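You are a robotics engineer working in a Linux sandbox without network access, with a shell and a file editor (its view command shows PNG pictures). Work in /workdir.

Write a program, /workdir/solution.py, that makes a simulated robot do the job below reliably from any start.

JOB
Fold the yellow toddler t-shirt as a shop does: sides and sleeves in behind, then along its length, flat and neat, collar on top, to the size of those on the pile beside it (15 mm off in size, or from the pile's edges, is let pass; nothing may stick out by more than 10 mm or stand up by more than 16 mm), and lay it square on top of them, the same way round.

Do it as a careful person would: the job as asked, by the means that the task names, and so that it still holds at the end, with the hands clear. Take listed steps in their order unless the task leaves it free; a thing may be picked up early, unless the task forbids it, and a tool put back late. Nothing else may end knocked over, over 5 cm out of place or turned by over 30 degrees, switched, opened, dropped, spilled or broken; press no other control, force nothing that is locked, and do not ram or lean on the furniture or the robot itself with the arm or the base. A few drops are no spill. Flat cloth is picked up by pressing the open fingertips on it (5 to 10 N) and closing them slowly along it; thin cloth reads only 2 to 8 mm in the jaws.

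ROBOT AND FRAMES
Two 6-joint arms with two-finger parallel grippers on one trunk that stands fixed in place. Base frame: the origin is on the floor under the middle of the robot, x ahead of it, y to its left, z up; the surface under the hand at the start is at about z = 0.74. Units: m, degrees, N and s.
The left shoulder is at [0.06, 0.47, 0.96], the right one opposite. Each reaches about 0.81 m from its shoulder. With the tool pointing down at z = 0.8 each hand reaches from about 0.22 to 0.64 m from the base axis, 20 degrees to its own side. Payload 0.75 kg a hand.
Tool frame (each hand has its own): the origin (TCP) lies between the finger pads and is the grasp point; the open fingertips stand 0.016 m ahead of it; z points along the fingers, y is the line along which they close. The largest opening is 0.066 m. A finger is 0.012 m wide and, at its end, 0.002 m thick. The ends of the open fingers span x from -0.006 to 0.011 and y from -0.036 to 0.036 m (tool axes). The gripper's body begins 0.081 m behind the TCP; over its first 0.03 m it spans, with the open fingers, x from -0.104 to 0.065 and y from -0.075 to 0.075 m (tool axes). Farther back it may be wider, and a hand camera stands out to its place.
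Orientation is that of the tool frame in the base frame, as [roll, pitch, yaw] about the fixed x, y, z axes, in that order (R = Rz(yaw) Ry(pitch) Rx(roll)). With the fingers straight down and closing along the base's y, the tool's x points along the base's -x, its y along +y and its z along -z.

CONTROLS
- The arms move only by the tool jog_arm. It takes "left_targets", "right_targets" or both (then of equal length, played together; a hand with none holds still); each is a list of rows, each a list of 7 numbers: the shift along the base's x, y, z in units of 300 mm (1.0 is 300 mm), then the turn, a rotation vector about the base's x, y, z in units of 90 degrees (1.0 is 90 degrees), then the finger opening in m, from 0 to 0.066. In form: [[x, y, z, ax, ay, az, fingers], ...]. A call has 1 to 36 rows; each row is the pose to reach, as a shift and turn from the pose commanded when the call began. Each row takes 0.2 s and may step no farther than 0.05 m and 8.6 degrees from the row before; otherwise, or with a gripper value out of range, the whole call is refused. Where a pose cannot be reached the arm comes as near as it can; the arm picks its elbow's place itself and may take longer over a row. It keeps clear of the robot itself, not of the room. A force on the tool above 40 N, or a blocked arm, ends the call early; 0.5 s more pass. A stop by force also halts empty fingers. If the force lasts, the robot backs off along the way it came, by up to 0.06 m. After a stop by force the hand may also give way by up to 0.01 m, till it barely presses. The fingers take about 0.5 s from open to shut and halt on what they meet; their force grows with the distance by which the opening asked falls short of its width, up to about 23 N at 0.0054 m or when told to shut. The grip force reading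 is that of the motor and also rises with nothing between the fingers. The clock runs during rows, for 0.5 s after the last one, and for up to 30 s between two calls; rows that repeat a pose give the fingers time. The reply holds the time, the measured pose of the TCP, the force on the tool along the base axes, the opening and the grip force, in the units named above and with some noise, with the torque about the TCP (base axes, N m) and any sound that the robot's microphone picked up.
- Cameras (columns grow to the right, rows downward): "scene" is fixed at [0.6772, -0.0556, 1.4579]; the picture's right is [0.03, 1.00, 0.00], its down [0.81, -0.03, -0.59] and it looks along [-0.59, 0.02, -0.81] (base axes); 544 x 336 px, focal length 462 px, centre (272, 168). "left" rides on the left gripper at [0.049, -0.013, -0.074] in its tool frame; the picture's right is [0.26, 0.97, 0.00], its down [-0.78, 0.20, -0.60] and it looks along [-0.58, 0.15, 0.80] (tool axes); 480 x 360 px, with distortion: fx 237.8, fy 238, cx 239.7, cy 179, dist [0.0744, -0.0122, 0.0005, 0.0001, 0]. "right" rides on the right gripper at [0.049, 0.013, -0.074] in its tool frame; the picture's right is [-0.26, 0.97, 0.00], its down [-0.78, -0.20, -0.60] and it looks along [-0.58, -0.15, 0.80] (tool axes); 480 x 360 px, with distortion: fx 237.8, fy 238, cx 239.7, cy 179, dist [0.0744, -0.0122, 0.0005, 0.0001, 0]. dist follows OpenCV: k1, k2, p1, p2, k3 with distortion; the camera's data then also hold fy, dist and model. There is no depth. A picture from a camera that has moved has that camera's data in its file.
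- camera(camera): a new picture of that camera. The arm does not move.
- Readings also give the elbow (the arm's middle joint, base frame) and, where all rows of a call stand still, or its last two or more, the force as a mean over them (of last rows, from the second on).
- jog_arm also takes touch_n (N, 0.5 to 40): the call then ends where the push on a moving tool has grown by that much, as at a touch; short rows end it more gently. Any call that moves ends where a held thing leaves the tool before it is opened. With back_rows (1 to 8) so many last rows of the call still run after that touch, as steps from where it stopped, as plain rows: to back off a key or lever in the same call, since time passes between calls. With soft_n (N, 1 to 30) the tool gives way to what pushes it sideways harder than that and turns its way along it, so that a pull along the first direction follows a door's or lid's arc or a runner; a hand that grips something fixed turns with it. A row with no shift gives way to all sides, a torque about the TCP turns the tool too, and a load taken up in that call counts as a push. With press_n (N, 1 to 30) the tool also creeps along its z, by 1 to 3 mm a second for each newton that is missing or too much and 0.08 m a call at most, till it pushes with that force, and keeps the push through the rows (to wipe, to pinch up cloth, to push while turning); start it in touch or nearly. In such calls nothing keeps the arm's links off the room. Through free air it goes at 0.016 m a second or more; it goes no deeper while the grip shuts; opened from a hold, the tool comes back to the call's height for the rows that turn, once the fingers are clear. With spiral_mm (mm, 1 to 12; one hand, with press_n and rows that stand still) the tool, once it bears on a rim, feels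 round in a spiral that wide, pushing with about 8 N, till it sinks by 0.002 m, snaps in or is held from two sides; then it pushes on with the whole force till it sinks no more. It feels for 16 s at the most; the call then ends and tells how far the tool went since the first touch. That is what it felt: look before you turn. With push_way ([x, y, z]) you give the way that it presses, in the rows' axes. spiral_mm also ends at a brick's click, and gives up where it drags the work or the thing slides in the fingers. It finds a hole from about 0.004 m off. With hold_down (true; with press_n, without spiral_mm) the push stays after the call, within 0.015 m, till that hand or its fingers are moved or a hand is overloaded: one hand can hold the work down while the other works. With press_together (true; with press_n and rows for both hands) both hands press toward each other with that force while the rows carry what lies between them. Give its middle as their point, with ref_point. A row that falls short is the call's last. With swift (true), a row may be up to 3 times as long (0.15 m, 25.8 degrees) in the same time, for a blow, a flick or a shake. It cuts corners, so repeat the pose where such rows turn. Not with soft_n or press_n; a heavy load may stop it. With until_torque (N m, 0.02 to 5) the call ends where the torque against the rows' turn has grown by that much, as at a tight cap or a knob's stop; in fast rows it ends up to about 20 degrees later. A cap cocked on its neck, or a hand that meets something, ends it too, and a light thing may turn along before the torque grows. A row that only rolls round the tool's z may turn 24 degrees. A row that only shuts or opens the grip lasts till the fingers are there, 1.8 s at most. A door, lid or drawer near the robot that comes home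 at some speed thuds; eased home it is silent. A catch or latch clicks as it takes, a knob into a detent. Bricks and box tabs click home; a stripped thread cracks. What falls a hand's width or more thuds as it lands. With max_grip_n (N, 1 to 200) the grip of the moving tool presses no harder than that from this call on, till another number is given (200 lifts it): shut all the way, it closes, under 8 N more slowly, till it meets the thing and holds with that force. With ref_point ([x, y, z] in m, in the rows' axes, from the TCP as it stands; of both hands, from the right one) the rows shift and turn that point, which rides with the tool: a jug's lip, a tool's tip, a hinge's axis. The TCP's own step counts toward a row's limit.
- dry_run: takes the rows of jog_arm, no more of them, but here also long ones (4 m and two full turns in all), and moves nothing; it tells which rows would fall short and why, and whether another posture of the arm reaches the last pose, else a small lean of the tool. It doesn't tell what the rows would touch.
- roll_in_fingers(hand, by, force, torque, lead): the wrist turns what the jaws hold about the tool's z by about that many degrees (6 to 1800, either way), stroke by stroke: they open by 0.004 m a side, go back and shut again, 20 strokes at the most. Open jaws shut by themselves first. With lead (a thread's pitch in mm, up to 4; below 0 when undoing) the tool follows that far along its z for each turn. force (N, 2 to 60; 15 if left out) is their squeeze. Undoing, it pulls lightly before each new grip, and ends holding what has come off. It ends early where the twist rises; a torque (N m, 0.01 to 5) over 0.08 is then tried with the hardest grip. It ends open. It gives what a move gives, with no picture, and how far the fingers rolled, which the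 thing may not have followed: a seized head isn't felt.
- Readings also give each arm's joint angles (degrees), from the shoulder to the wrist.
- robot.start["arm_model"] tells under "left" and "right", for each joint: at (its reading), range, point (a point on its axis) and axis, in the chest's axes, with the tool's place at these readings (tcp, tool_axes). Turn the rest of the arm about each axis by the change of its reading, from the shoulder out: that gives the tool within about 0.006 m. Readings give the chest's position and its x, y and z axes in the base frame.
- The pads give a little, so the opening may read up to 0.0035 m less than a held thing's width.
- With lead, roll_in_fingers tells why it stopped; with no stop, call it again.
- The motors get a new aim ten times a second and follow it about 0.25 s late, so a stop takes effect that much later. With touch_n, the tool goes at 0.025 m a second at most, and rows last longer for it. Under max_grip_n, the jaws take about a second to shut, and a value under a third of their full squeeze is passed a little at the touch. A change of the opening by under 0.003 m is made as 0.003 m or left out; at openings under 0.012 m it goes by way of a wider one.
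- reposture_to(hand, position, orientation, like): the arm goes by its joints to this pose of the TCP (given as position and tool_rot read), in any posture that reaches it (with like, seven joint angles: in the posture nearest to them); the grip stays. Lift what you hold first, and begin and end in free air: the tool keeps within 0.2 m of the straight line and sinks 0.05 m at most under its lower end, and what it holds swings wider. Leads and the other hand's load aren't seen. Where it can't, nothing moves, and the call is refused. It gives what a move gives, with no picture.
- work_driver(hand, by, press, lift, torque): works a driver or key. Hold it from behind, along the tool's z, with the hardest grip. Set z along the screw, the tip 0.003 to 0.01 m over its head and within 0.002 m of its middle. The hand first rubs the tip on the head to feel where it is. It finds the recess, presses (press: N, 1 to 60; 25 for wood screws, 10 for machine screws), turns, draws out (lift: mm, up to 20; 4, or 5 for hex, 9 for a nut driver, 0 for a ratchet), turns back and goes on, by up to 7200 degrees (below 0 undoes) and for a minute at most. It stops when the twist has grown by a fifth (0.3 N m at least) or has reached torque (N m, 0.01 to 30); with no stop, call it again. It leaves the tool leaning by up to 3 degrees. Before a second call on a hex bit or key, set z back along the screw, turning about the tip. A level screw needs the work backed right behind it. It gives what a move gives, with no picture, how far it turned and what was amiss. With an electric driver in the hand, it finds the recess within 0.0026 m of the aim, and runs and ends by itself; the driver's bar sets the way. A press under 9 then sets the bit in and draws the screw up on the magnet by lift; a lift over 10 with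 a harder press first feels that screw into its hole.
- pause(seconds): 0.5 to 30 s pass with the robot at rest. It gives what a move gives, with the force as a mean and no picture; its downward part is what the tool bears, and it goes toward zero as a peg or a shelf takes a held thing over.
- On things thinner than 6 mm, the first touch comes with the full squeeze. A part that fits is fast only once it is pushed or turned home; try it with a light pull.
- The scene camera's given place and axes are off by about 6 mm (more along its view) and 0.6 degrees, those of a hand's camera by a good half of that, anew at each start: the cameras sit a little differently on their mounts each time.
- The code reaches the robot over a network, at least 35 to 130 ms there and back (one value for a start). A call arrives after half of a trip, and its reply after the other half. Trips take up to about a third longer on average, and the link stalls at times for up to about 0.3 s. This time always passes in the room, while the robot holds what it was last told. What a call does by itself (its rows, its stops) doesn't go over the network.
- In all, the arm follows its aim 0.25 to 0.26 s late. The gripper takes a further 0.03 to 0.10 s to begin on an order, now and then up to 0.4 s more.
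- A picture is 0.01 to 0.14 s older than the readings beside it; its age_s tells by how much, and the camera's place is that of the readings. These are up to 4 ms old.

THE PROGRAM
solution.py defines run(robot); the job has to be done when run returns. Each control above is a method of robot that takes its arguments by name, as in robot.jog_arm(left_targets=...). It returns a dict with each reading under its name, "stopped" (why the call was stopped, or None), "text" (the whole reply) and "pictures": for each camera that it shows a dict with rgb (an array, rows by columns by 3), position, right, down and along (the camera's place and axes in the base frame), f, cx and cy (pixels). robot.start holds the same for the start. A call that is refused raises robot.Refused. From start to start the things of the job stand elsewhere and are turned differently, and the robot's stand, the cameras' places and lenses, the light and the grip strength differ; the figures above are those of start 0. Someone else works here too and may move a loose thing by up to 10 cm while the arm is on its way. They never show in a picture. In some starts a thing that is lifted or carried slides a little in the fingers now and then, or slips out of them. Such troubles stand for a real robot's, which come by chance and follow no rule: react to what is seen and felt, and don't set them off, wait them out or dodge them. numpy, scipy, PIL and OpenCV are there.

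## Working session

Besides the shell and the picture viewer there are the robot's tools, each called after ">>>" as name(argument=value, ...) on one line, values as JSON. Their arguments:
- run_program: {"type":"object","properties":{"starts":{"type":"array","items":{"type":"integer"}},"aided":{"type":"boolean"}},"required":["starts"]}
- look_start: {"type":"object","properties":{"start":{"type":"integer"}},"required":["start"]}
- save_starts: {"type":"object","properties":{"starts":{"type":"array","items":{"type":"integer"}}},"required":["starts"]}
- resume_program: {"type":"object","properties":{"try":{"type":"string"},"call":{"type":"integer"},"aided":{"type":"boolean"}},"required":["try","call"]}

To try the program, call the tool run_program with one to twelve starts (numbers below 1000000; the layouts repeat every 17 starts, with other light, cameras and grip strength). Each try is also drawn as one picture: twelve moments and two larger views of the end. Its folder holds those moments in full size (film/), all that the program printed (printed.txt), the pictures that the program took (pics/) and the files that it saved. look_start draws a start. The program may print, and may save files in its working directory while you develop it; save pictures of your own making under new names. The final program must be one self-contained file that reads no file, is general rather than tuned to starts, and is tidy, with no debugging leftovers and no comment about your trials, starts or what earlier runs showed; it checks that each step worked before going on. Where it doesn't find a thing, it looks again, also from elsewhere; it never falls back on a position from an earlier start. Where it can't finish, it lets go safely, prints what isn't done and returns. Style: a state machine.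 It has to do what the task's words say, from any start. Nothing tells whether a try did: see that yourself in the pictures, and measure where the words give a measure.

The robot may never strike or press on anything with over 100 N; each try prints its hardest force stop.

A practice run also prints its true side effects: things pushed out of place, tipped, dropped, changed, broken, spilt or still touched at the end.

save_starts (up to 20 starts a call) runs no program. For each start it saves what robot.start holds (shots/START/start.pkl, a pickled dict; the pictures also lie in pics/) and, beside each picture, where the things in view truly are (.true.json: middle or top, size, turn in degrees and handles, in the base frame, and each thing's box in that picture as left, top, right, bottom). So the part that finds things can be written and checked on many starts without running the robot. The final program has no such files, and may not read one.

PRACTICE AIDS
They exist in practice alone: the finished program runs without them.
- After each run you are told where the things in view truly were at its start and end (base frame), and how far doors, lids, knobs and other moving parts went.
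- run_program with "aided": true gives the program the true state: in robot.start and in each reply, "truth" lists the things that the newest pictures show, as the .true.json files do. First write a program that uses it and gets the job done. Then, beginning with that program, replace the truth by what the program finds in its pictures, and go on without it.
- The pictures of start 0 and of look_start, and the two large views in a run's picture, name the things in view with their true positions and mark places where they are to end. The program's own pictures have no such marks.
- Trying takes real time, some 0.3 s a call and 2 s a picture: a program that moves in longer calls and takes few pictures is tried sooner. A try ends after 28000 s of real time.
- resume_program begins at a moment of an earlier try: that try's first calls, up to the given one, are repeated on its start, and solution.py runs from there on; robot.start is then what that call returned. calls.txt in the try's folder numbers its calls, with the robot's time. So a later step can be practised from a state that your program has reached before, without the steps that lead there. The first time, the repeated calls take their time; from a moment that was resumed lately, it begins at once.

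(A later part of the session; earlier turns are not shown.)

```bash
cd /workdir/dev; cat show.py; for d in ../runs/013_start*; do echo "== $d"; grep -E "^\{|HALF|STRIP|COLLAR|PACK|PILE|HANG|LEAN|RESULT|PINCH" $d/log.txt | cut -c1-260; done
```

```text
"""show.py BATCH STARTS|all cols height  tag:cam[:k] ...   pictures taken after the call with that tag"""
import sys, glob, cv2, pickle, numpy as np
sys.path.insert(0,'/workdir/dev'); from mont import mont
def pics(d):
    out=[]; tag='start'; cnt={}; k=0
    for x in pickle.load(open(d+'/rec.pkl','rb')):
        if 'pic' in x: out.append((tag,k,x['cam'],x))
        elif x['n']!=cnt.get('n'):
            tag=x['tag']; k=cnt[tag]=cnt.get(tag,-1)+1; cnt['n']=x['n']
    return out
def dirs(b,st):
    ds=sorted(glob.glob(f'/workdir/runs/{b}_start*'), key=lambda d:(int(d.split('start')[1])//17)%12)
    return ds if st=='all' else [f'/workdir/runs/{b}_start{s}' for s in st.split(',')]
if __name__=='__main__':
    b,st,cols,h=sys.argv[1:5]; ims=[]
    for d in dirs(b,st):
        P=pics(d)
        if len(sys.argv)==5: print(d,[(t,k,c[0]) for t,k,c,_ in P]); continue
        for spec in sys.argv[5:]:
            t,c,*k=spec.split(':'); m=[p for p in P if p[0]==t and p[2][0]==c]
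            try: p=m[int(k[0]) if k else 0]; i=p[3]['pic']['rgb'][...,::-1]
            except IndexError: i=np.zeros((360,480,3),np.uint8)
            i=cv2.resize(i[::-1,::-1] if c!='s' else i,(480,360)).copy(); cv2.putText(i,d.split('start')[1]+' '+spec,(4,16),0,0.55,(0,0,255),1); ims.append(i)
    if ims: mont(ims,int(cols),int(h))
== ../runs/013_start613
{}
    PINCH hem {'left': 0.0027}
    PINCH sleeve {'left': 0.0024}
    HALF moved [-7, 2] 0.3 folds [86, 79] 292/307
    PINCH hem {'right': 0.0034}
    PINCH sleeve {'right': 0.0027}
    STRIP moved [-4, -3] 0.8 folds [81, 78, 94, 87, 8] 379/676
    PINCH length {'left': 0.0041, 'right': 0.0032}
    COLLAR [-4, -2] -1.6 189/200 held [0.0041, 0.0032]
    PACK [-2, 0] 1.0 size [211, 173] at [ 0.476 -0.004] 227/317
    PILE err [-3, 0] -0.4 size [193, 174] 155/155 [0.45, -0.418, 0.77] 17.0
    PILE err [-2, 0] 0.0 size [193, 172] 240/240 [0.45, -0.418, 0.77] 17.0
    PINCH edge {'right': 0.0046}
    HANG 0.176
    LEAN 0 held 0.0038
    RESULT held top 57 c [18, 3, 21] box [[130, 56, 2], [-41, 82, 23], [-66, -60, 30], [81, -85, -1]] neck [105, -5, -4] own [[123, 54, -7], [86, -63, 18], [54, 44, 29], [31, -44, 24]] blue [0.45, -0.418, 0.77] -73.0
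    RESULT laid top 54 c [20, 2, 20] box [[131, 55, -2], [-39, 84, 20], [-65, -63, 24], [87, -81, 7]] neck [105, -5, -6] own [[124, 53, -9], [87, -63, 18], [56, 44, 26], [32, -44, 23]] blue [0.45, -0.418, 0.77] -73.0
    RESULT patted top 42 c [19, 4, 15] box [[130, 59, -7], [-45, 87, 11], [-60, -72, 25], [87, -90, 4]] neck [105, -5, -8] own [[123, 59, -15], [91, -71, 11], [58, 45, 18], [33, -46, 18]] blue [0.45, -0.418, 0.77] -73.0
    RESULT nudged top 43 c [20, 7, 15] box [[128, 64, -10], [-46, 88, 9], [-58, -71, 25], [87, -90, 3]] neck [104, 2, -9] own [[120, 65, -18], [91, -72, 11], [57, 50, 20], [35, -43, 16]] blue [0.45, -0.418, 0.77] -73.0
== ../runs/013_start631
{'inner': 0.022, 'way': [(0.12, 0.155, 0), (0.055, 0.12, 0.4), (0.02, 0.075, 0.8), (0.004, 0.04, 1), (0, 0.02, 1)], 'pat': 'stroke', 'lg': 0.017, 'ss': 0.0, 'so': 0.04}
    PINCH hem {'left': 0.0022}
    PINCH sleeve {'left': 0.0026}
    HALF moved [-10, 1] 1.8 folds [91, 85] 320/351
    PINCH hem {'right': 0.003}
    PINCH sleeve {'right': 0.0022}
    STRIP moved [-3, -7] 0.9 folds [96, 76, 89, 94, 9] 398/503
    PINCH length {'left': 0.0022, 'right': 0.0037}
    COLLAR [-3, -8] 0.4 159/188 held [0.0022, 0.0037]
    PACK [-4, 4] -0.9 size [208, 190] at [ 0.477 -0.016] 200/285
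    PILE err [4, 2] 0.2 size [192, 175] 112/112 [0.399, -0.503, 0.77] -19.0
    PILE err [6, 3] 0.3 size [193, 173] 229/229 [0.399, -0.503, 0.77] -19.0
    PINCH edge {'right': 0.0056}
    HANG 0.186
    LEAN 0 held 0.003
    RESULT held top 54 c [15, 1, 21] box [[-57, 69, 21], [-59, -78, 13], [88, -83, 12], [103, 78, 8]] neck [103, -6, 34] own [[113, 60, 2], [88, -73, 2], [64, 25, 30], [69, -11, 16]] blue [0.399, -0.503, 0.77] -109.0
    RESULT laid top 50 c [18, 1, 21] box [[-64, 61, 20], [-59, -78, 13], [89, -84, 10], [99, 84, 41]] neck [105, -8, 29] own [[114, 60, -1], [88, -73, 1], [66, 25, 28], [71, -12, 14]] blue [0.399, -0.503, 0.77] -109.0
    RESULT patted top 47 c [15, 27, 17] box [[-52, 102, 13], [-72, -43, 17], [86, -62, 41], [106, 108, 2]] neck [101, 14, 28] own [[114, 63, -7], [82, -57, 5], [66, 48, 29], [66, 10, 16]] blue [0.399, -0.503, 0.77] -109.0
    RESULT nudged top 48 c [16, 36, 16] box [[-68, 92, 22], [-65, -38, 20], [93, -45, 43], [102, 115, -7]] neck [103, 27, 32] own [[112, 75, -12], [89, -43, 4], [67, 61, 29], [71, 27, 13]] blue [0.399, -0.503, 0.77] -109.0
== ../runs/013_start649
{'inner': 0.036, 'lean': 20, 'pat': 'back', 'lsw': 0.0, 'lo': 0.045, 'du': 0.006}
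    PINCH hem {'left': 0.003}
    PINCH sleeve {'left': 0.0025}
    HALF moved [-7, 8] 0.2 folds [89, 82] 309/312
    PINCH hem {'right': 0.0028}
    PINCH sleeve {'right': 0.0028}
    STRIP moved [-6, 5] 0.1 folds [76, 72, 99, 94, 7] 427/474
    PINCH length {'left': 0.0037, 'right': 0.0041}
    COLLAR [-2, 7] 0.0 167/199 held [0.0032, 0.0041]
    PACK [-3, 5] 1.6 size [205, 183] at [0.475 0.017] 223/269
    PILE err [-3, -2] -0.2 size [191, 171] 155/155 [0.5, -0.384, 0.77] 20.0
    PILE err [-1, -2] 0.0 size [191, 171] 236/236 [0.5, -0.384, 0.77] 20.0
    PINCH edge {'right': 0.0051}
    HANG 0.169
    LEAN 20 held 0.0046
    RESULT held top 50 c [21, 4, 19] box [[89, 83, 0], [-41, 83, 8], [-56, -70, 28], [108, -59, -4]] neck [102, -7, -3] own [[112, 51, -15], [49, -34, 2], [70, 49, 22], [58, -35, 19]] blue [0.5, -0.384, 0.77] -70.0
    RESULT laid top 48 c [23, 4, 19] box [[120, 57, -13], [-39, 85, 7], [-54, -70, 29], [110, -58, -8]] neck [104, -8, -5] own [[113, 53, -18], [50, -33, 2], [72, 49, 21], [59, -35, 17]] blue [0.5, -0.384, 0.77] -70.0
    RESULT patted top 47 c [22, 6, 19] box [[120, 58, -12], [-46, 79, 18], [-59, -69, 29], [110, -58, -7]] neck [104, -8, -4] own [[112, 54, -17], [50, -33, 2], [72, 51, 20], [59, -35, 17]] blue [0.5, -0.384, 0.77] -70.0
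    RESULT nudged top 47 c [22, 11, 18] box [[88, 88, 0], [-48, 82, 15], [-54, -67, 32], [110, -48, -8]] neck [104, 3, -5] own [[110, 60, -17], [51, -31, 2], [70, 59, 21], [61, -28, 17]] blue [0.5, -0.384, 0.77] -70.0
== ../runs/013_start667
{'inner': 0.022, 'way': [(0.16, 0.13, 0), (0.11, 0.08, 0.5), (0.07, 0.04, 1), (0.04, 0.025, 1), (0, 0.02, 1)], 'sw': 0.0, 'lz': 0.032, 'hs': 0.0, 'nz': 0.006}
    PINCH hem {'left': 0.0026}
    PINCH sleeve {'left': 0.0023}
    HALF moved [-9, -1] 1.3 folds [81, 82] 298/300
    PINCH hem {'right': 0.003}
    PINCH sleeve {'right': 0.0026}
    STRIP moved [2, 7] -1.7 folds [73, 80, 90, 85, 2] 389/535
    PINCH length {'left': 0.005, 'right': 0.004}
    COLLAR [-8, -11] -1.5 185/187 held [0.005, 0.004]
    PACK [3, 0] -0.4 size [210, 170] at [ 0.481 -0.002] 199/286
    PILE err [7, 7] 0.8 size [194, 172] 172/173 [0.375, -0.401, 0.77] 11.0
    PILE err [6, 6] 0.6 size [192, 171] 245/245 [0.375, -0.401, 0.77] 11.0
    PINCH edge {'right': 0.0059}
    HANG 0.181
    LEAN 0 held 0.002
    RESULT held top 58 c [23, 11, 21] box [[97, 95, 36], [-63, 57, 18], [-47, -63, 22], [117, -53, 8]] neck [101, -28, 5] own [[86, 92, -16], [32, -34, 5], [99, 20, 5], [102, 14, -4]] blue [0.375, -0.401, 0.77] -79.0
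    RESULT laid top 54 c [26, 11, 20] box [[98, 101, 25], [-80, 30, 16], [-46, -63, 23], [117, -56, 0]] neck [104, -28, 4] own [[81, 89, -19], [32, -34, 4], [101, 19, 3], [101, 13, -4]] blue [0.375, -0.401, 0.77] -79.0
    RESULT patted top 46 c [25, 12, 15] box [[96, 101, 28], [-80, 32, 12], [-51, -65, 20], [116, -58, -5]] neck [104, -28, 4] own [[81, 92, -19], [33, -34, 4], [101, 18, 3], [102, 13, -4]] blue [0.375, -0.401, 0.77] -79.0
    RESULT nudged top 46 c [27, 14, 15] box [[96, 106, 23], [-79, 34, 12], [-49, -63, 22], [118, -55, -6]] neck [106, -25, 2] own [[81, 91, -22], [34, -34, 4], [104, 22, 2], [103, 17, -5]] blue [0.375, -0.401, 0.77] -79.0
== ../runs/013_start685
{'inner': 0.028, 'way': [(0.12, 0.155, 0), (0.055, 0.12, 0.4), (0.02, 0.075, 0.8), (0.004, 0.04, 1), (0, 0.02, 1)], 'lean': 30, 'drag': 0.05, 'pat': 'stroke', 'ls': 10, 'sg': 0.021}
    PINCH hem {'left': 0.0023}
    PINCH sleeve {'left': 0.0025}
    HALF moved [-7, 6] 0.3 folds [94, 84] 349/356
    PINCH hem {'right': 0.003}
    PINCH sleeve {'right': 0.0024}
    STRIP moved [-6, -8] 1.1 folds [96, 76, 92, 90, 9] 414/484
    PINCH length {'left': 0.0363, 'right': 0.0357}
    COLLAR [13, -16] -0.5 176/178 held [0.0016, 0.0036]
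    PACK [-8, 4] 0.7 size [212, 198] at [ 0.482 -0.036] 183/276
    PILE err [-1, 0] 0.4 size [193, 174] 157/157 [0.434, -0.456, 0.77] -6.0
    PILE err [1, -1] -0.1 size [193, 173] 245/245 [0.434, -0.456, 0.77] -6.0
    PINCH edge {'right': 0.0037}
    HANG 0.185
    LEAN 10 held 0.0036
    RESULT held top 52 c [7, -8, 16] box [[-61, 76, 13], [-66, -90, 20], [107, -85, 15], [99, 74, 24]] neck [103, 3, -6] own [[95, 61, 25], [83, -106, -14], [42, 31, 29], [32, -41, 6]] blue [0.434, -0.456, 0.77] -96.0
    RESULT laid top 46 c [7, -8, 14] box [[-62, 78, 13], [-75, -93, 15], [104, -91, 5], [100, 77, 16]] neck [102, 3, -6] own [[96, 63, 17], [81, -103, -18], [43, 32, 28], [32, -41, 5]] blue [0.434, -0.456, 0.77] -96.0
    RESULT patted top 39 c [6, -4, 13] box [[-63, 86, 16], [-77, -93, 13], [103, -92, 4], [97, 83, 3]] neck [104, 3, -5] own [[98, 69, 8], [80, -101, -19], [44, 35, 26], [32, -41, 6]] blue [0.434, -0.456, 0.77] -96.0
    RESULT nudged top 37 c [9, 0, 12] box [[-64, 87, 15], [-74, -91, 16], [108, -83, 1], [110, 72, 11]] neck [105, 11, -10] own [[96, 78, 3], [81, -101, -19], [46, 41, 21], [36, -36, 6]] blue [0.434, -0.456, 0.77] -96.0
== ../runs/013_start703
{'inner': 0.028, 'way': [(0.16, 0.13, 0), (0.11, 0.08, 0.5), (0.07, 0.04, 1), (0.04, 0.025, 1), (0, 0.02, 1)], 'lean': 20, 'drag': 0.05, 'pat': 'back', 'lg': 0.017, 'lsw': 0.0, 'lo': 0.045, 'du': 0.006, 'nz': 0.014}
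    PINCH hem {'left': 0.0027}
    PINCH sleeve {'left': 0.0027}
    HALF moved [-4, 5] -0.1 folds [81, 87] 295/299
    PINCH hem {'right': 0.0032}
    PINCH sleeve {'right': 0.0027}
    STRIP moved [-4, -7] 0.9 folds [87, 80, 97, 89, 8] 452/508
    PINCH length {'left': 0.004, 'right': 0.004}
    COLLAR [-4, -10] -0.9 175/191 held [0.004, 0.004]
    PACK [-1, -4] -0.7 size [205, 189] at [ 0.478 -0.01 ] 205/264
    PILE err [1, 5] -0.3 size [192, 173] 144/144 [0.516, -0.366, 0.77] -17.0
    PILE err [2, 3] 0.5 size [192, 172] 236/236 [0.516, -0.366, 0.77] -17.0
    PINCH edge {'right': 0.0032}
    HANG 0.175
    LEAN -30 held 0.0032
    RESULT held top 44 c [15, -3, 17] box [[-57, 78, 18], [-57, -88, 15], [110, -76, -9], [94, 77, 12]] neck [98, 2, 9] own [[103, 29, 2], [110, -76, -9], [67, 28, 25], [41, -25, 6]] blue [0.516, -0.366, 0.77] -107.0
    RESULT laid top 41 c [15, -3, 16] box [[-57, 80, 17], [-57, -88, 15], [109, -75, -11], [97, 77, 15]] neck [97, 3, 8] own [[104, 30, 1], [109, -75, -11], [68, 27, 24], [42, -25, 6]] blue [0.516, -0.366, 0.77] -107.0
    RESULT patted top 41 c [14, -2, 16] box [[-59, 79, 17], [-58, -88, 12], [109, -76, -12], [96, 76, 14]] neck [96, 0, 7] own [[104, 30, 1], [109, -76, -12], [67, 26, 24], [41, -25, 6]] blue [0.516, -0.366, 0.77] -107.0
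    RESULT nudged top 41 c [14, 2, 15] box [[-59, 83, 16], [-58, -87, 13], [109, -75, -11], [97, 83, 15]] neck [95, 8, 7] own [[104, 31, 4], [109, -75, -11], [67, 33, 23], [41, -22, 5]] blue [0.516, -0.366, 0.77] -107.0
== ../runs/013_start721
{'inner': 0.036, 'way': [(0.12, 0.155, 0), (0.055, 0.12, 0.4), (0.02, 0.075, 0.8), (0.004, 0.04, 1), (0, 0.02, 1)], 'drag': 0.05, 'sw': 0.04, 'll': -15, 'ss': 0.0, 'so': 0.04, 'hg': 0.02}
    PINCH hem {'left': 0.002}
    PINCH sleeve {'left': 0.0029}
    HALF moved [-8, -3] 2.8 folds [92, 87] 316/338
    PINCH hem {'right': 0.0026}
    PINCH sleeve {'right': 0.0029}
    STRIP moved [-6, 6] -2.4 folds [87, 82, 88, 88, 11] 431/467
    PINCH length {'left': 0.0057, 'right': 0.0044}
    COLLAR [6, -5] -0.5 203/207 held [0.0031, 0.0044]
    PACK [-6, 0] -0.9 size [216, 177] at [ 0.48  -0.004] 231/263
    PILE err [3, -1] 0.3 size [194, 171] 156/157 [0.337, -0.364, 0.77] 17.0
    PILE err [1, -1] 0.7 size [192, 171] 233/233 [0.337, -0.364, 0.77] 17.0
    PINCH edge {'right': 0.0035}
    HANG 0.176
    LEAN 0 held 0.0033
    RESULT held top 64 c [11, 4, 18] box [[108, 65, 1], [-49, 81, 15], [-77, -72, 16], [106, -66, 13]] neck [102, 14, 0] own [[112, 60, -14], [89, -81, 9], [37, 40, 40], [34, -13, 6]] blue [0.337, -0.364, 0.77] -73.0
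    RESULT laid top 63 c [12, 5, 18] box [[108, 65, 1], [-48, 83, 11], [-77, -72, 15], [105, -69, 10]] neck [102, 14, -1] own [[111, 60, -14], [89, -81, 8], [39, 42, 39], [34, -13, 7]] blue [0.337, -0.364, 0.77] -73.0
    RESULT patted top 45 c [10, 6, 14] box [[108, 65, 0], [-52, 85, 15], [-79, -72, 8], [102, -73, 8]] neck [104, 10, -1] own [[112, 59, -14], [87, -83, 8], [39, 49, 31], [33, -13, 7]] blue [0.337, -0.364, 0.77] -73.0
    RESULT nudged top 47 c [12, 13, 14] box [[108, 75, -5], [-54, 90, 14], [-76, -70, 12], [92, -77, 10]] neck [105, 21, -3] own [[111, 68, -19], [92, -77, 10], [41, 58, 30], [38, -6, 6]] blue [0.337, -0.364, 0.77] -73.0
== ../runs/013_start739
{'inner': 0.018, 'es': 8, 'sw': 0.0, 'eo': 0.05, 'pat': 'stroke', 'lg': 0.028, 'lv': 0.018, 'nz': 0.006}
    PINCH hem {'left': 0.0021}
    PINCH sleeve {'left': 0.0027}
    HALF moved [-10, -4] 2.7 folds [83, 87] 300/303
    PINCH hem {'right': 0.0025}
    PINCH sleeve {'right': 0.0029}
    STRIP moved [-1, 5] -0.5 folds [82, 78, 97, 93, 8] 429/481
    PINCH length {'left': 0.004, 'right': 0.0044}
    COLLAR [-1, -3] -0.0 167/194 held [0.0038, 0.004]
    PACK [-1, -2] 2.2 size [209, 181] at [0.485 0.007] 206/263
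    PILE err [3, 3] -0.0 size [194, 172] 167/167 [0.298, -0.39, 0.77] -28.0
    PILE err [2, 2] 0.0 size [192, 171] 216/216 [0.298, -0.39, 0.77] -28.0
    PINCH edge {'right': 0.003}
    HANG 0.187
    LEAN 0 held 0.003
    RESULT held top 53 c [3, -4, 19] box [[-71, 78, 21], [-66, -89, 12], [88, -77, 6], [86, 80, 4]] neck [81, -22, 9] own [[95, 64, -11], [82, -65, 3], [29, 38, 28], [27, -40, 10]] blue [0.298, -0.39, 0.77] -118.0
    RESULT laid top 52 c [5, -3, 19] box [[-72, 77, 12], [-65, -90, 11], [88, -77, 5], [102, 70, -1]] neck [85, -21, 12] own [[98, 66, -9], [83, -66, 3], [32, 38, 27], [27, -40, 11]] blue [0.298, -0.39, 0.77] -118.0
    RESULT patted top 38 c [6, -25, 13] box [[-75, 59, 24], [-63, -116, 11], [113, -82, 11], [100, 77, -6]] neck [93, -22, 14] own [[94, 69, -11], [81, -87, -6], [28, 8, 26], [34, -62, 10]] blue [0.298, -0.39, 0.77] -118.0
    RESULT nudged top 33 c [9, -17, 12] box [[-75, 66, 23], [-61, -111, 9], [119, -76, 16], [96, 83, -14]] neck [105, -12, -1] own [[91, 74, -16], [82, -84, -7], [29, 19, 18], [38, -54, 12]] blue [0.298, -0.39, 0.77] -118.0
== ../runs/013_start757
{'inner': 0.044, 'lean': 30, 'way': [(0.16, 0.13, 0), (0.11, 0.08, 0.5), (0.07, 0.04, 1), (0.04, 0.025, 1), (0, 0.02, 1)], 'sw': 0.04, 'pat': 'back', 'lv': 0.028, 'll': -15, 'sg': 0.021, 'hs': 0.0}
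    PINCH hem {'left': 0.0032}
    PINCH sleeve {'left': 0.0024}
    HALF moved [-8, 7] 0.2 folds [79, 87] 300/303
    PINCH hem {'right': 0.002}
    PINCH sleeve {'right': 0.0024}
    STRIP moved [-3, -2] -0.7 folds [83, 85, 93, 86, 8] 436/483
    PINCH length {'left': 0.004, 'right': 0.0044}
    COLLAR [-5, -15] -2.9 202/204 held [0.004, 0.0044]
    PACK [-1, -1] 2.3 size [207, 177] at [ 0.477 -0.   ] 218/277
    PILE err [7, 2] 0.8 size [193, 172] 190/190 [0.484, -0.399, 0.77] -10.0
    PILE err [10, 1] 0.6 size [194, 173] 235/235 [0.484, -0.399, 0.77] -10.0
    PINCH edge {'right': 0.0068}
    HANG 0.148
    LEAN 20 held 0.0064
    RESULT held top 82 c [12, 11, 21] box [[-23, 81, 54], [-45, -67, 26], [82, -72, 5], [87, 95, 4]] neck [102, 12, -1] own [[104, 60, -4], [73, -16, 12], [28, 57, 11], [16, -27, 12]] blue [0.484, -0.399, 0.77] -100.0
    RESULT laid top 64 c [8, 13, 18] box [[-53, 88, 49], [-62, -66, 31], [83, -72, 3], [87, 96, 3]] neck [103, 12, 0] own [[104, 61, -4], [73, -16, 13], [28, 57, 11], [16, -27, 12]] blue [0.484, -0.399, 0.77] -100.0
    RESULT patted top 45 c [-15, 17, 13] box [[-103, 88, 16], [-85, -79, 18], [80, -47, 36], [92, 99, -6]] neck [72, 42, 12] own [[98, 79, 1], [73, -16, 14], [0, 64, 12], [10, -20, 9]] blue [0.484, -0.399, 0.77] -100.0
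    RESULT nudged top 42 c [-14, 19, 12] box [[-103, 89, 15], [-84, -78, 19], [82, -36, 35], [92, 100, -8]] neck [72, 47, 12] own [[97, 81, 2], [74, -16, 14], [0, 66, 12], [10, -18, 7]] blue [0.484, -0.399, 0.77] -100.0
== ../runs/013_start775
{'inner': 0.022, 'lean': 30, 'drag': 0.0, 'lz': 0.032, 'lg': 0.017, 'ls': 10, 'hg': 0.02, 'nz': 0.014}
    PINCH hem {'left': 0.0026}
    PINCH sleeve {'left': 0.0024}
    HALF moved [-8, 2] 0.8 folds [88, 88] 340/357
    PINCH hem {'right': 0.0025}
    PINCH sleeve {'right': 0.0031}
    STRIP moved [-7, 2] -0.4 folds [84, 80, 94, 94, 8] 424/509
    PINCH length {'left': 0.003, 'right': 0.0029}
    COLLAR [-6, -4] -1.1 163/198 held [0.0029, 0.0027]
    PACK [-3, -2] -0.2 size [212, 184] at [ 0.471 -0.017] 241/281
    PILE err [-3, -3] 0.4 size [192, 173] 162/162 [0.456, -0.434, 0.77] -22.0
    PILE err [-2, -3] 0.1 size [192, 172] 231/231 [0.456, -0.434, 0.77] -22.0
    PINCH edge {'right': 0.0037}
    HANG 0.187
    LEAN 20 held 0.0019
    RESULT held top 61 c [39, 8, 18] box [[93, 97, 8], [-87, 24, 13], [11, -86, 17], [142, -21, 5]] neck [136, 29, -23] own [[40, 45, 9], [72, -8, 2], [112, 13, -15], [101, 35, 1]] blue [0.456, -0.434, 0.77] -112.0
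    RESULT laid top 59 c [42, 7, 17] box [[93, 97, -2], [-83, 25, 16], [27, -91, 11], [141, -24, -9]] neck [131, 28, -34] own [[41, 46, 9], [73, -9, 2], [110, 13, -18], [101, 35, 0]] blue [0.456, -0.434, 0.77] -112.0
    RESULT patted top 49 c [42, 8, 14] box [[90, 106, 3], [-82, 21, 13], [12, -91, 11], [140, -26, -13]] neck [130, 29, -36] own [[40, 46, 8], [73, -9, 2], [110, 13, -18], [101, 35, -1]] blue [0.456, -0.434, 0.77] -112.0
    RESULT nudged top 48 c [43, 12, 13] box [[91, 108, -5], [-81, 22, 15], [13, -90, 12], [140, -26, -15]] neck [128, 27, -38] own [[41, 51, 8], [73, -8, 2], [110, 14, -19], [102, 36, -3]] blue [0.456, -0.434, 0.77] -112.0
== ../runs/013_start793
{'inner': 0.028, 'es': 12, 'way': [(0.12, 0.155, 0), (0.055, 0.12, 0.4), (0.02, 0.075, 0.8), (0.004, 0.04, 1), (0, 0.02, 1)], 'sw': 0.0, 'eo': 0.05, 'pat': 'stroke', 'lsw': 0.0, 'lo': 0.045, 'lz': 0.032, 'du': 0.006}
    PINCH hem {'left': 0.0024}
    PINCH sleeve {'left': 0.0025}
    HALF moved [-7, -10] 3.5 folds [103, 79] 284/368
    PINCH hem {'right': 0.0025}
    PINCH sleeve {'right': 0.0029}
    STRIP moved [15, -16] 2.5 folds [101, 73, 88, 90, 0] 349/565
    PINCH length {'left': 0.0034, 'right': 0.0031}
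    COLLAR [-7, 10] -0.2 171/195 held [0.0032, 0.0031]
    PACK [-6, 1] -0.2 size [212, 179] at [ 0.487 -0.012] 242/341
    PILE err [-2, -2] 0.1 size [191, 172] 93/93 [0.48, -0.498, 0.77] -28.0
    PILE err [0, -5] 0.4 size [193, 172] 238/238 [0.48, -0.498, 0.77] -28.0
    PINCH edge {'right': 0.0034}
    HANG 0.178
    LEAN 0 held 0.0034
    RESULT held top 58 c [21, 5, 18] box [[-76, 34, 15], [-66, -65, 10], [112, -45, 15], [66, 89, 12]] neck [99, -28, 5] own [[82, 45, 6], [68, -61, 7], [89, 24, 14], [74, -15, 4]] blue [0.48, -0.498, 0.77] -118.0
    RESULT laid top 56 c [24, 5, 18] box [[-74, 38, 19], [-65, -64, 13], [120, -44, 21], [101, 68, 34]] neck [101, -28, 2] own [[83, 45, 5], [70, -63, 6], [91, 25, 10], [74, -15, 4]] blue [0.48, -0.498, 0.77] -118.0
    RESULT patted top 39 c [16, 37, 15] box [[-62, 104, 13], [-86, -17, 13], [99, -40, 22], [126, 75, 26]] neck [85, -15, 5] own [[78, 54, 7], [59, -54, 8], [84, 42, 13], [60, 2, 6]] blue [0.48, -0.498, 0.77] -118.0
    RESULT nudged top 38 c [16, 42, 14] box [[-63, 105, 10], [-84, -16, 17], [96, -32, 11], [126, 85, 22]] neck [89, -7, 5] own [[79, 60, 8], [61, -48, 7], [86, 50, 13], [62, 9, 5]] blue [0.48, -0.498, 0.77] -118.0
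== ../runs/013_start811
{'inner': 0.036, 'es': 12, 'way': [(0.14, 0.15, 0), (0.095, 0.11, 0.4), (0.055, 0.06, 0.8), (0.025, 0.028, 1), (0, 0.02, 1)], 'drag': 0.05, 'pat': 'back', 'll': -15, 'lsw': 0.035, 'ss': 0.035, 'nz': 0.006}
    PINCH hem {'left': 0.0033}
    PINCH sleeve {'left': 0.0035}
    HALF moved [-12, -2] 2.4 folds [72, 83] 316/319
    PINCH hem {'right': 0.0031}
    PINCH sleeve {'right': 0.0029}
    STRIP moved [-3, 3] -1.1 folds [73, 75, 96, 93, 7] 379/474
    PINCH length {'left': 0.0044, 'right': 0.0033}
    COLLAR [0, 0] 0.0 167/205 held [0.0037, 0.0033]
    PACK [-4, 0] 1.3 size [212, 178] at [0.47  0.001] 233/265
    PILE err [-6, 2] 0.2 size [192, 172] 197/197 [0.379, -0.396, 0.77] -27.0
    PILE err [-4, 2] 0.2 size [192, 171] 232/233 [0.379, -0.396, 0.77] -27.0
    PINCH edge {'right': 0.0035}
    HANG 0.168
    LEAN 0 held 0.0033
    RESULT held top 60 c [31, 11, 17] box [[-39, 73, 29], [-50, -67, 19], [115, -65, 3], [124, 72, 10]] neck [112, 5, 2] own [[100, 57, -17], [111, -67, -7], [95, 46, 16], [113, 47, -13]] blue [0.379, -0.396, 0.77] -117.0
    RESULT laid top 57 c [31, 11, 17] box [[-43, 74, 24], [-50, -66, 20], [115, -66, 1], [124, 72, 9]] neck [112, 4, 2] own [[100, 57, -18], [111, -67, -9], [96, 47, 16], [113, 47, -14]] blue [0.379, -0.396, 0.77] -117.0
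    RESULT patted top 51 c [30, 13, 16] box [[-44, 83, 18], [-50, -66, 19], [115, -66, 1], [121, 77, 8]] neck [112, 5, 2] own [[100, 58, -18], [111, -67, -9], [95, 46, 16], [113, 49, -13]] blue [0.379, -0.396, 0.77] -117.0
    RESULT nudged top 47 c [30, 14, 14] box [[-43, 85, 17], [-50, -66, 19], [115, -66, 0], [121, 78, 7]] neck [112, 5, 2] own [[99, 58, -19], [110, -66, -9], [95, 47, 16], [113, 49, -13]] blue [0.379, -0.396, 0.77] -117.0
```

```bash
cd /workdir/dev; python3 show.py 013 613; python3 show.py 013 all 4 330 "laid top:r"; cp /tmp/a.png /tmp/laid.png;  python3 show.py 013 all 4 330 "pack:l"; cp /tmp/a.png /tmp/pack.png
```

```text
Traceback (most recent call last):
  File "/workdir/dev/show.py", line 15, in <module>
    b,st,cols,h=sys.argv[1:5]; ims=[]
    ^^^^^^^^^^^
ValueError: not enough values to unpack (expected 4, got 2)
```

View /tmp/laid.png

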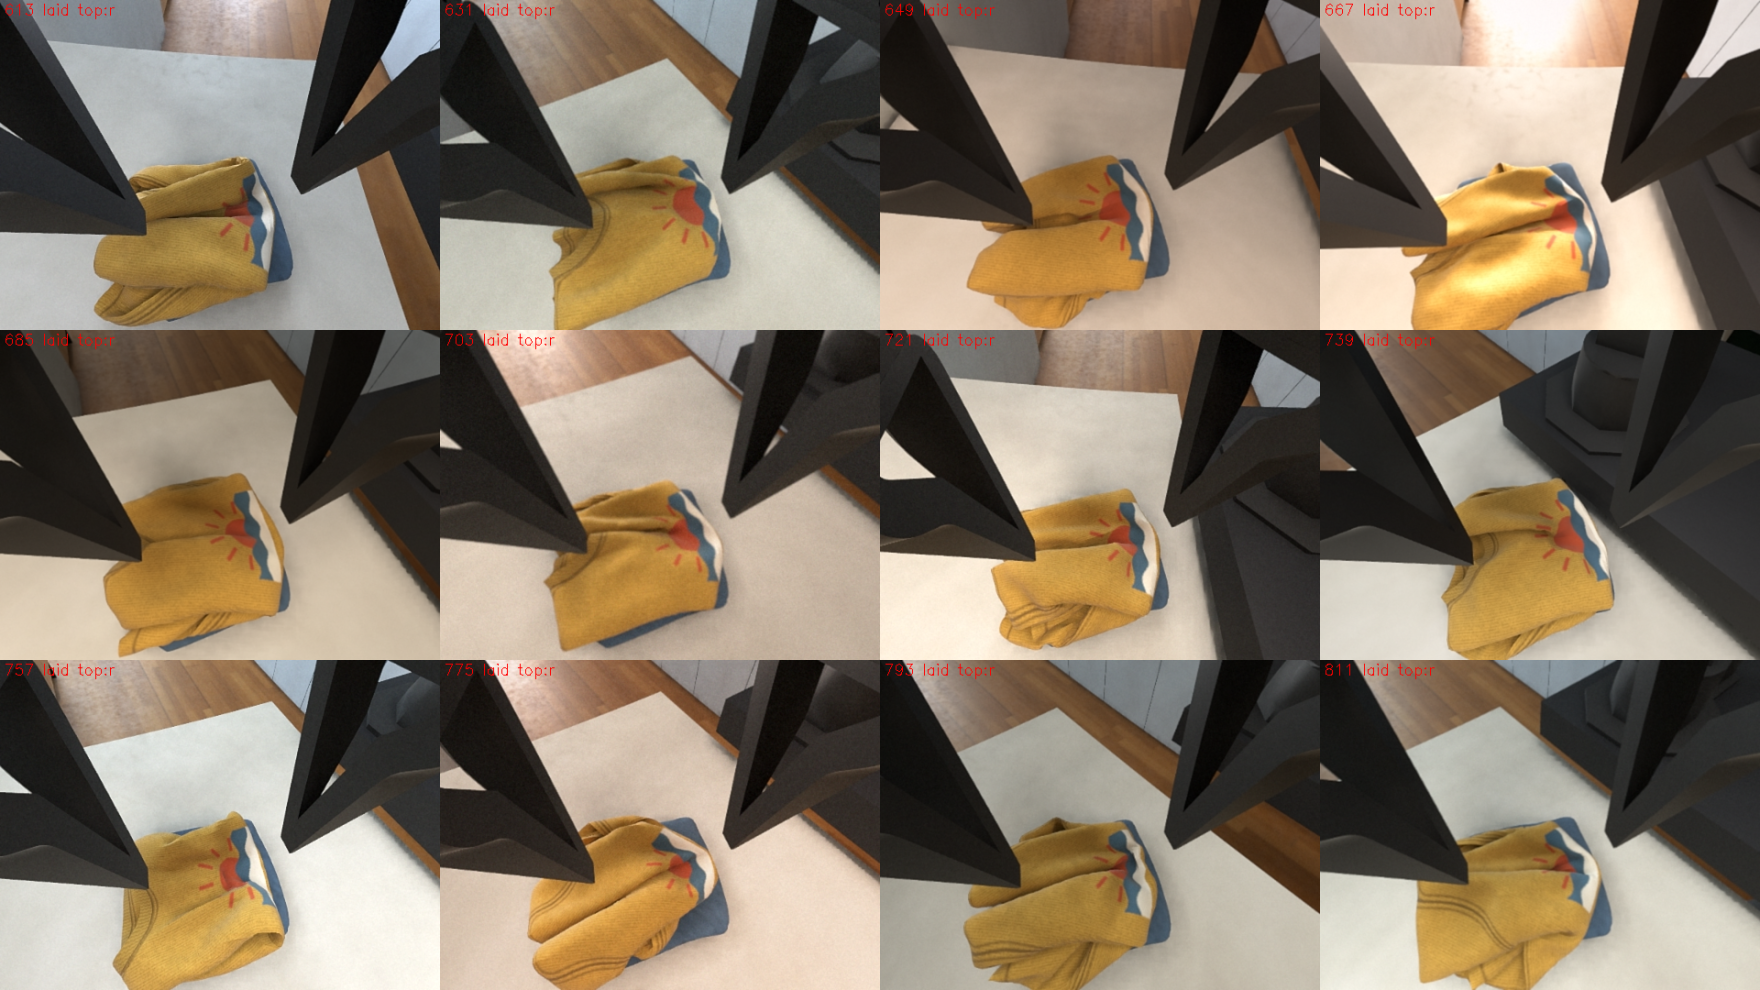

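View /tmp/pack.png

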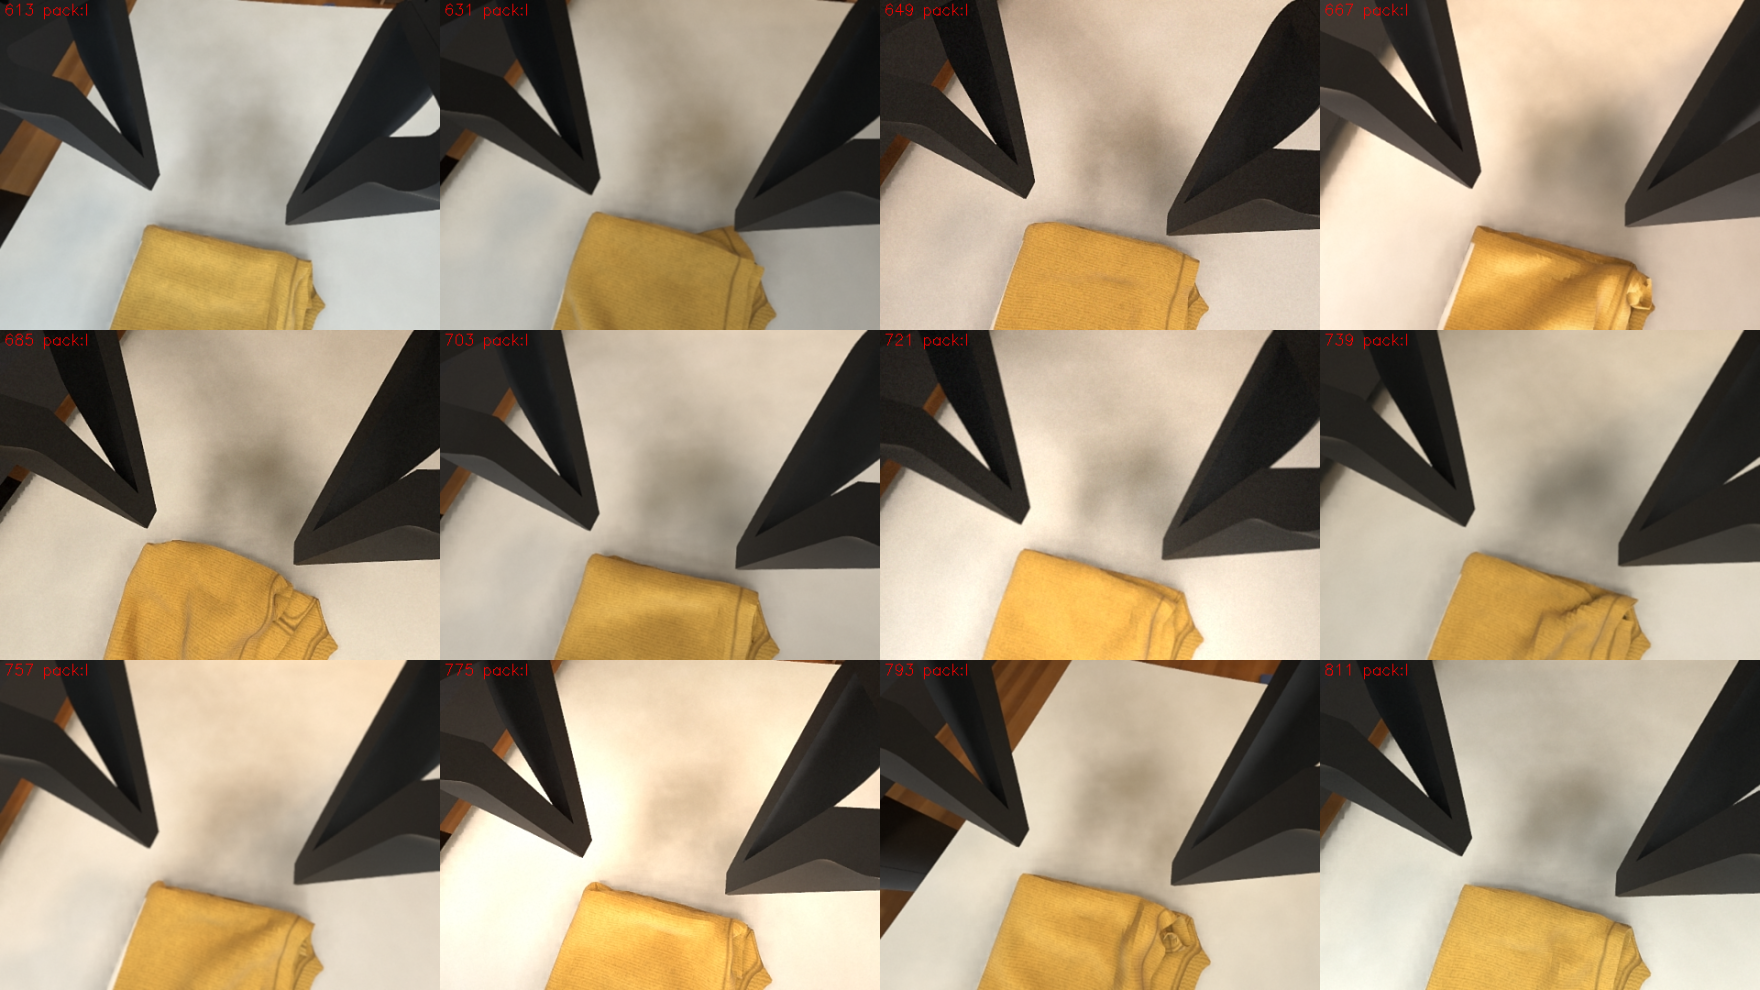

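```bash
cd /workdir/dev; python3 show.py 013 613 4 330; python3 show.py 013 all 4 330 "lift:l"; cp /tmp/a.png /tmp/lift.png;  python3 show.py 013 all 4 330 "carry:s"; cp /tmp/a.png /tmp/carry.png
```

```text
/workdir/runs/013_start613 [('view', 0, 'l'), ('view', 0, 'r'), ('view', 1, 'l'), ('view', 1, 'r'), ('view', 2, 'l'), ('view', 2, 'r'), ('view', 3, 'l'), ('view', 3, 'r'), ('view', 4, 'l'), ('view', 4, 'r'), ('view', 5, 'l'), ('view', 5, 'r'), ('hem hover', 0, 'l'), ('hem shut', 0, 'l'), ('arc', 0, 'r'), ('off', 0, 'r'), ('sleeve hover', 0, 'l'), ('sleeve shut', 0, 'l'), ('arc', 1, 'r'), ('half', 0, 'l'), ('half', 0, 'r'), ('hem hover', 1, 'r'), ('hem shut', 1, 'r'), ('arc', 2, 'l'), ('off', 2, 'l'), ('sleeve hover', 1, 'r'), ('sleeve shut', 1, 'r'), ('arc', 3, 'l'), ('strip', 0, 'l'), ('strip', 0, 'r'), ('length hover', 0, 'l'), ('length hover', 0, 'r'), ('length shut', 0, 'l'), ('length shut', 0, 'r'), ('pull', 0, 'l'), ('pull', 0, 'r'), ('pull', 0, 's'), ('over', 0, 'l'), ('over', 0, 'r'), ('pack', 0, 'l'), ('pack', 0, 'r'), ('pack', 0, 's'), ('pile0', 0, 'r'), ('pile1', 0, 'r'), ('edge hover', 0, 'r'), ('edge shut', 0, 'r'), ('edge shut', 0, 's'), ('lift', 0, 'l'), ('carry', 0, 's'), ('lay', 0, 's'), ('lay', 0, 'r'), ('laid top', 0, 'r'), ('laid side', 0, 'r'), ('patted top', 0, 'r'), ('patted side', 0, 'r'), ('nudged top', 0, 'r')]
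```

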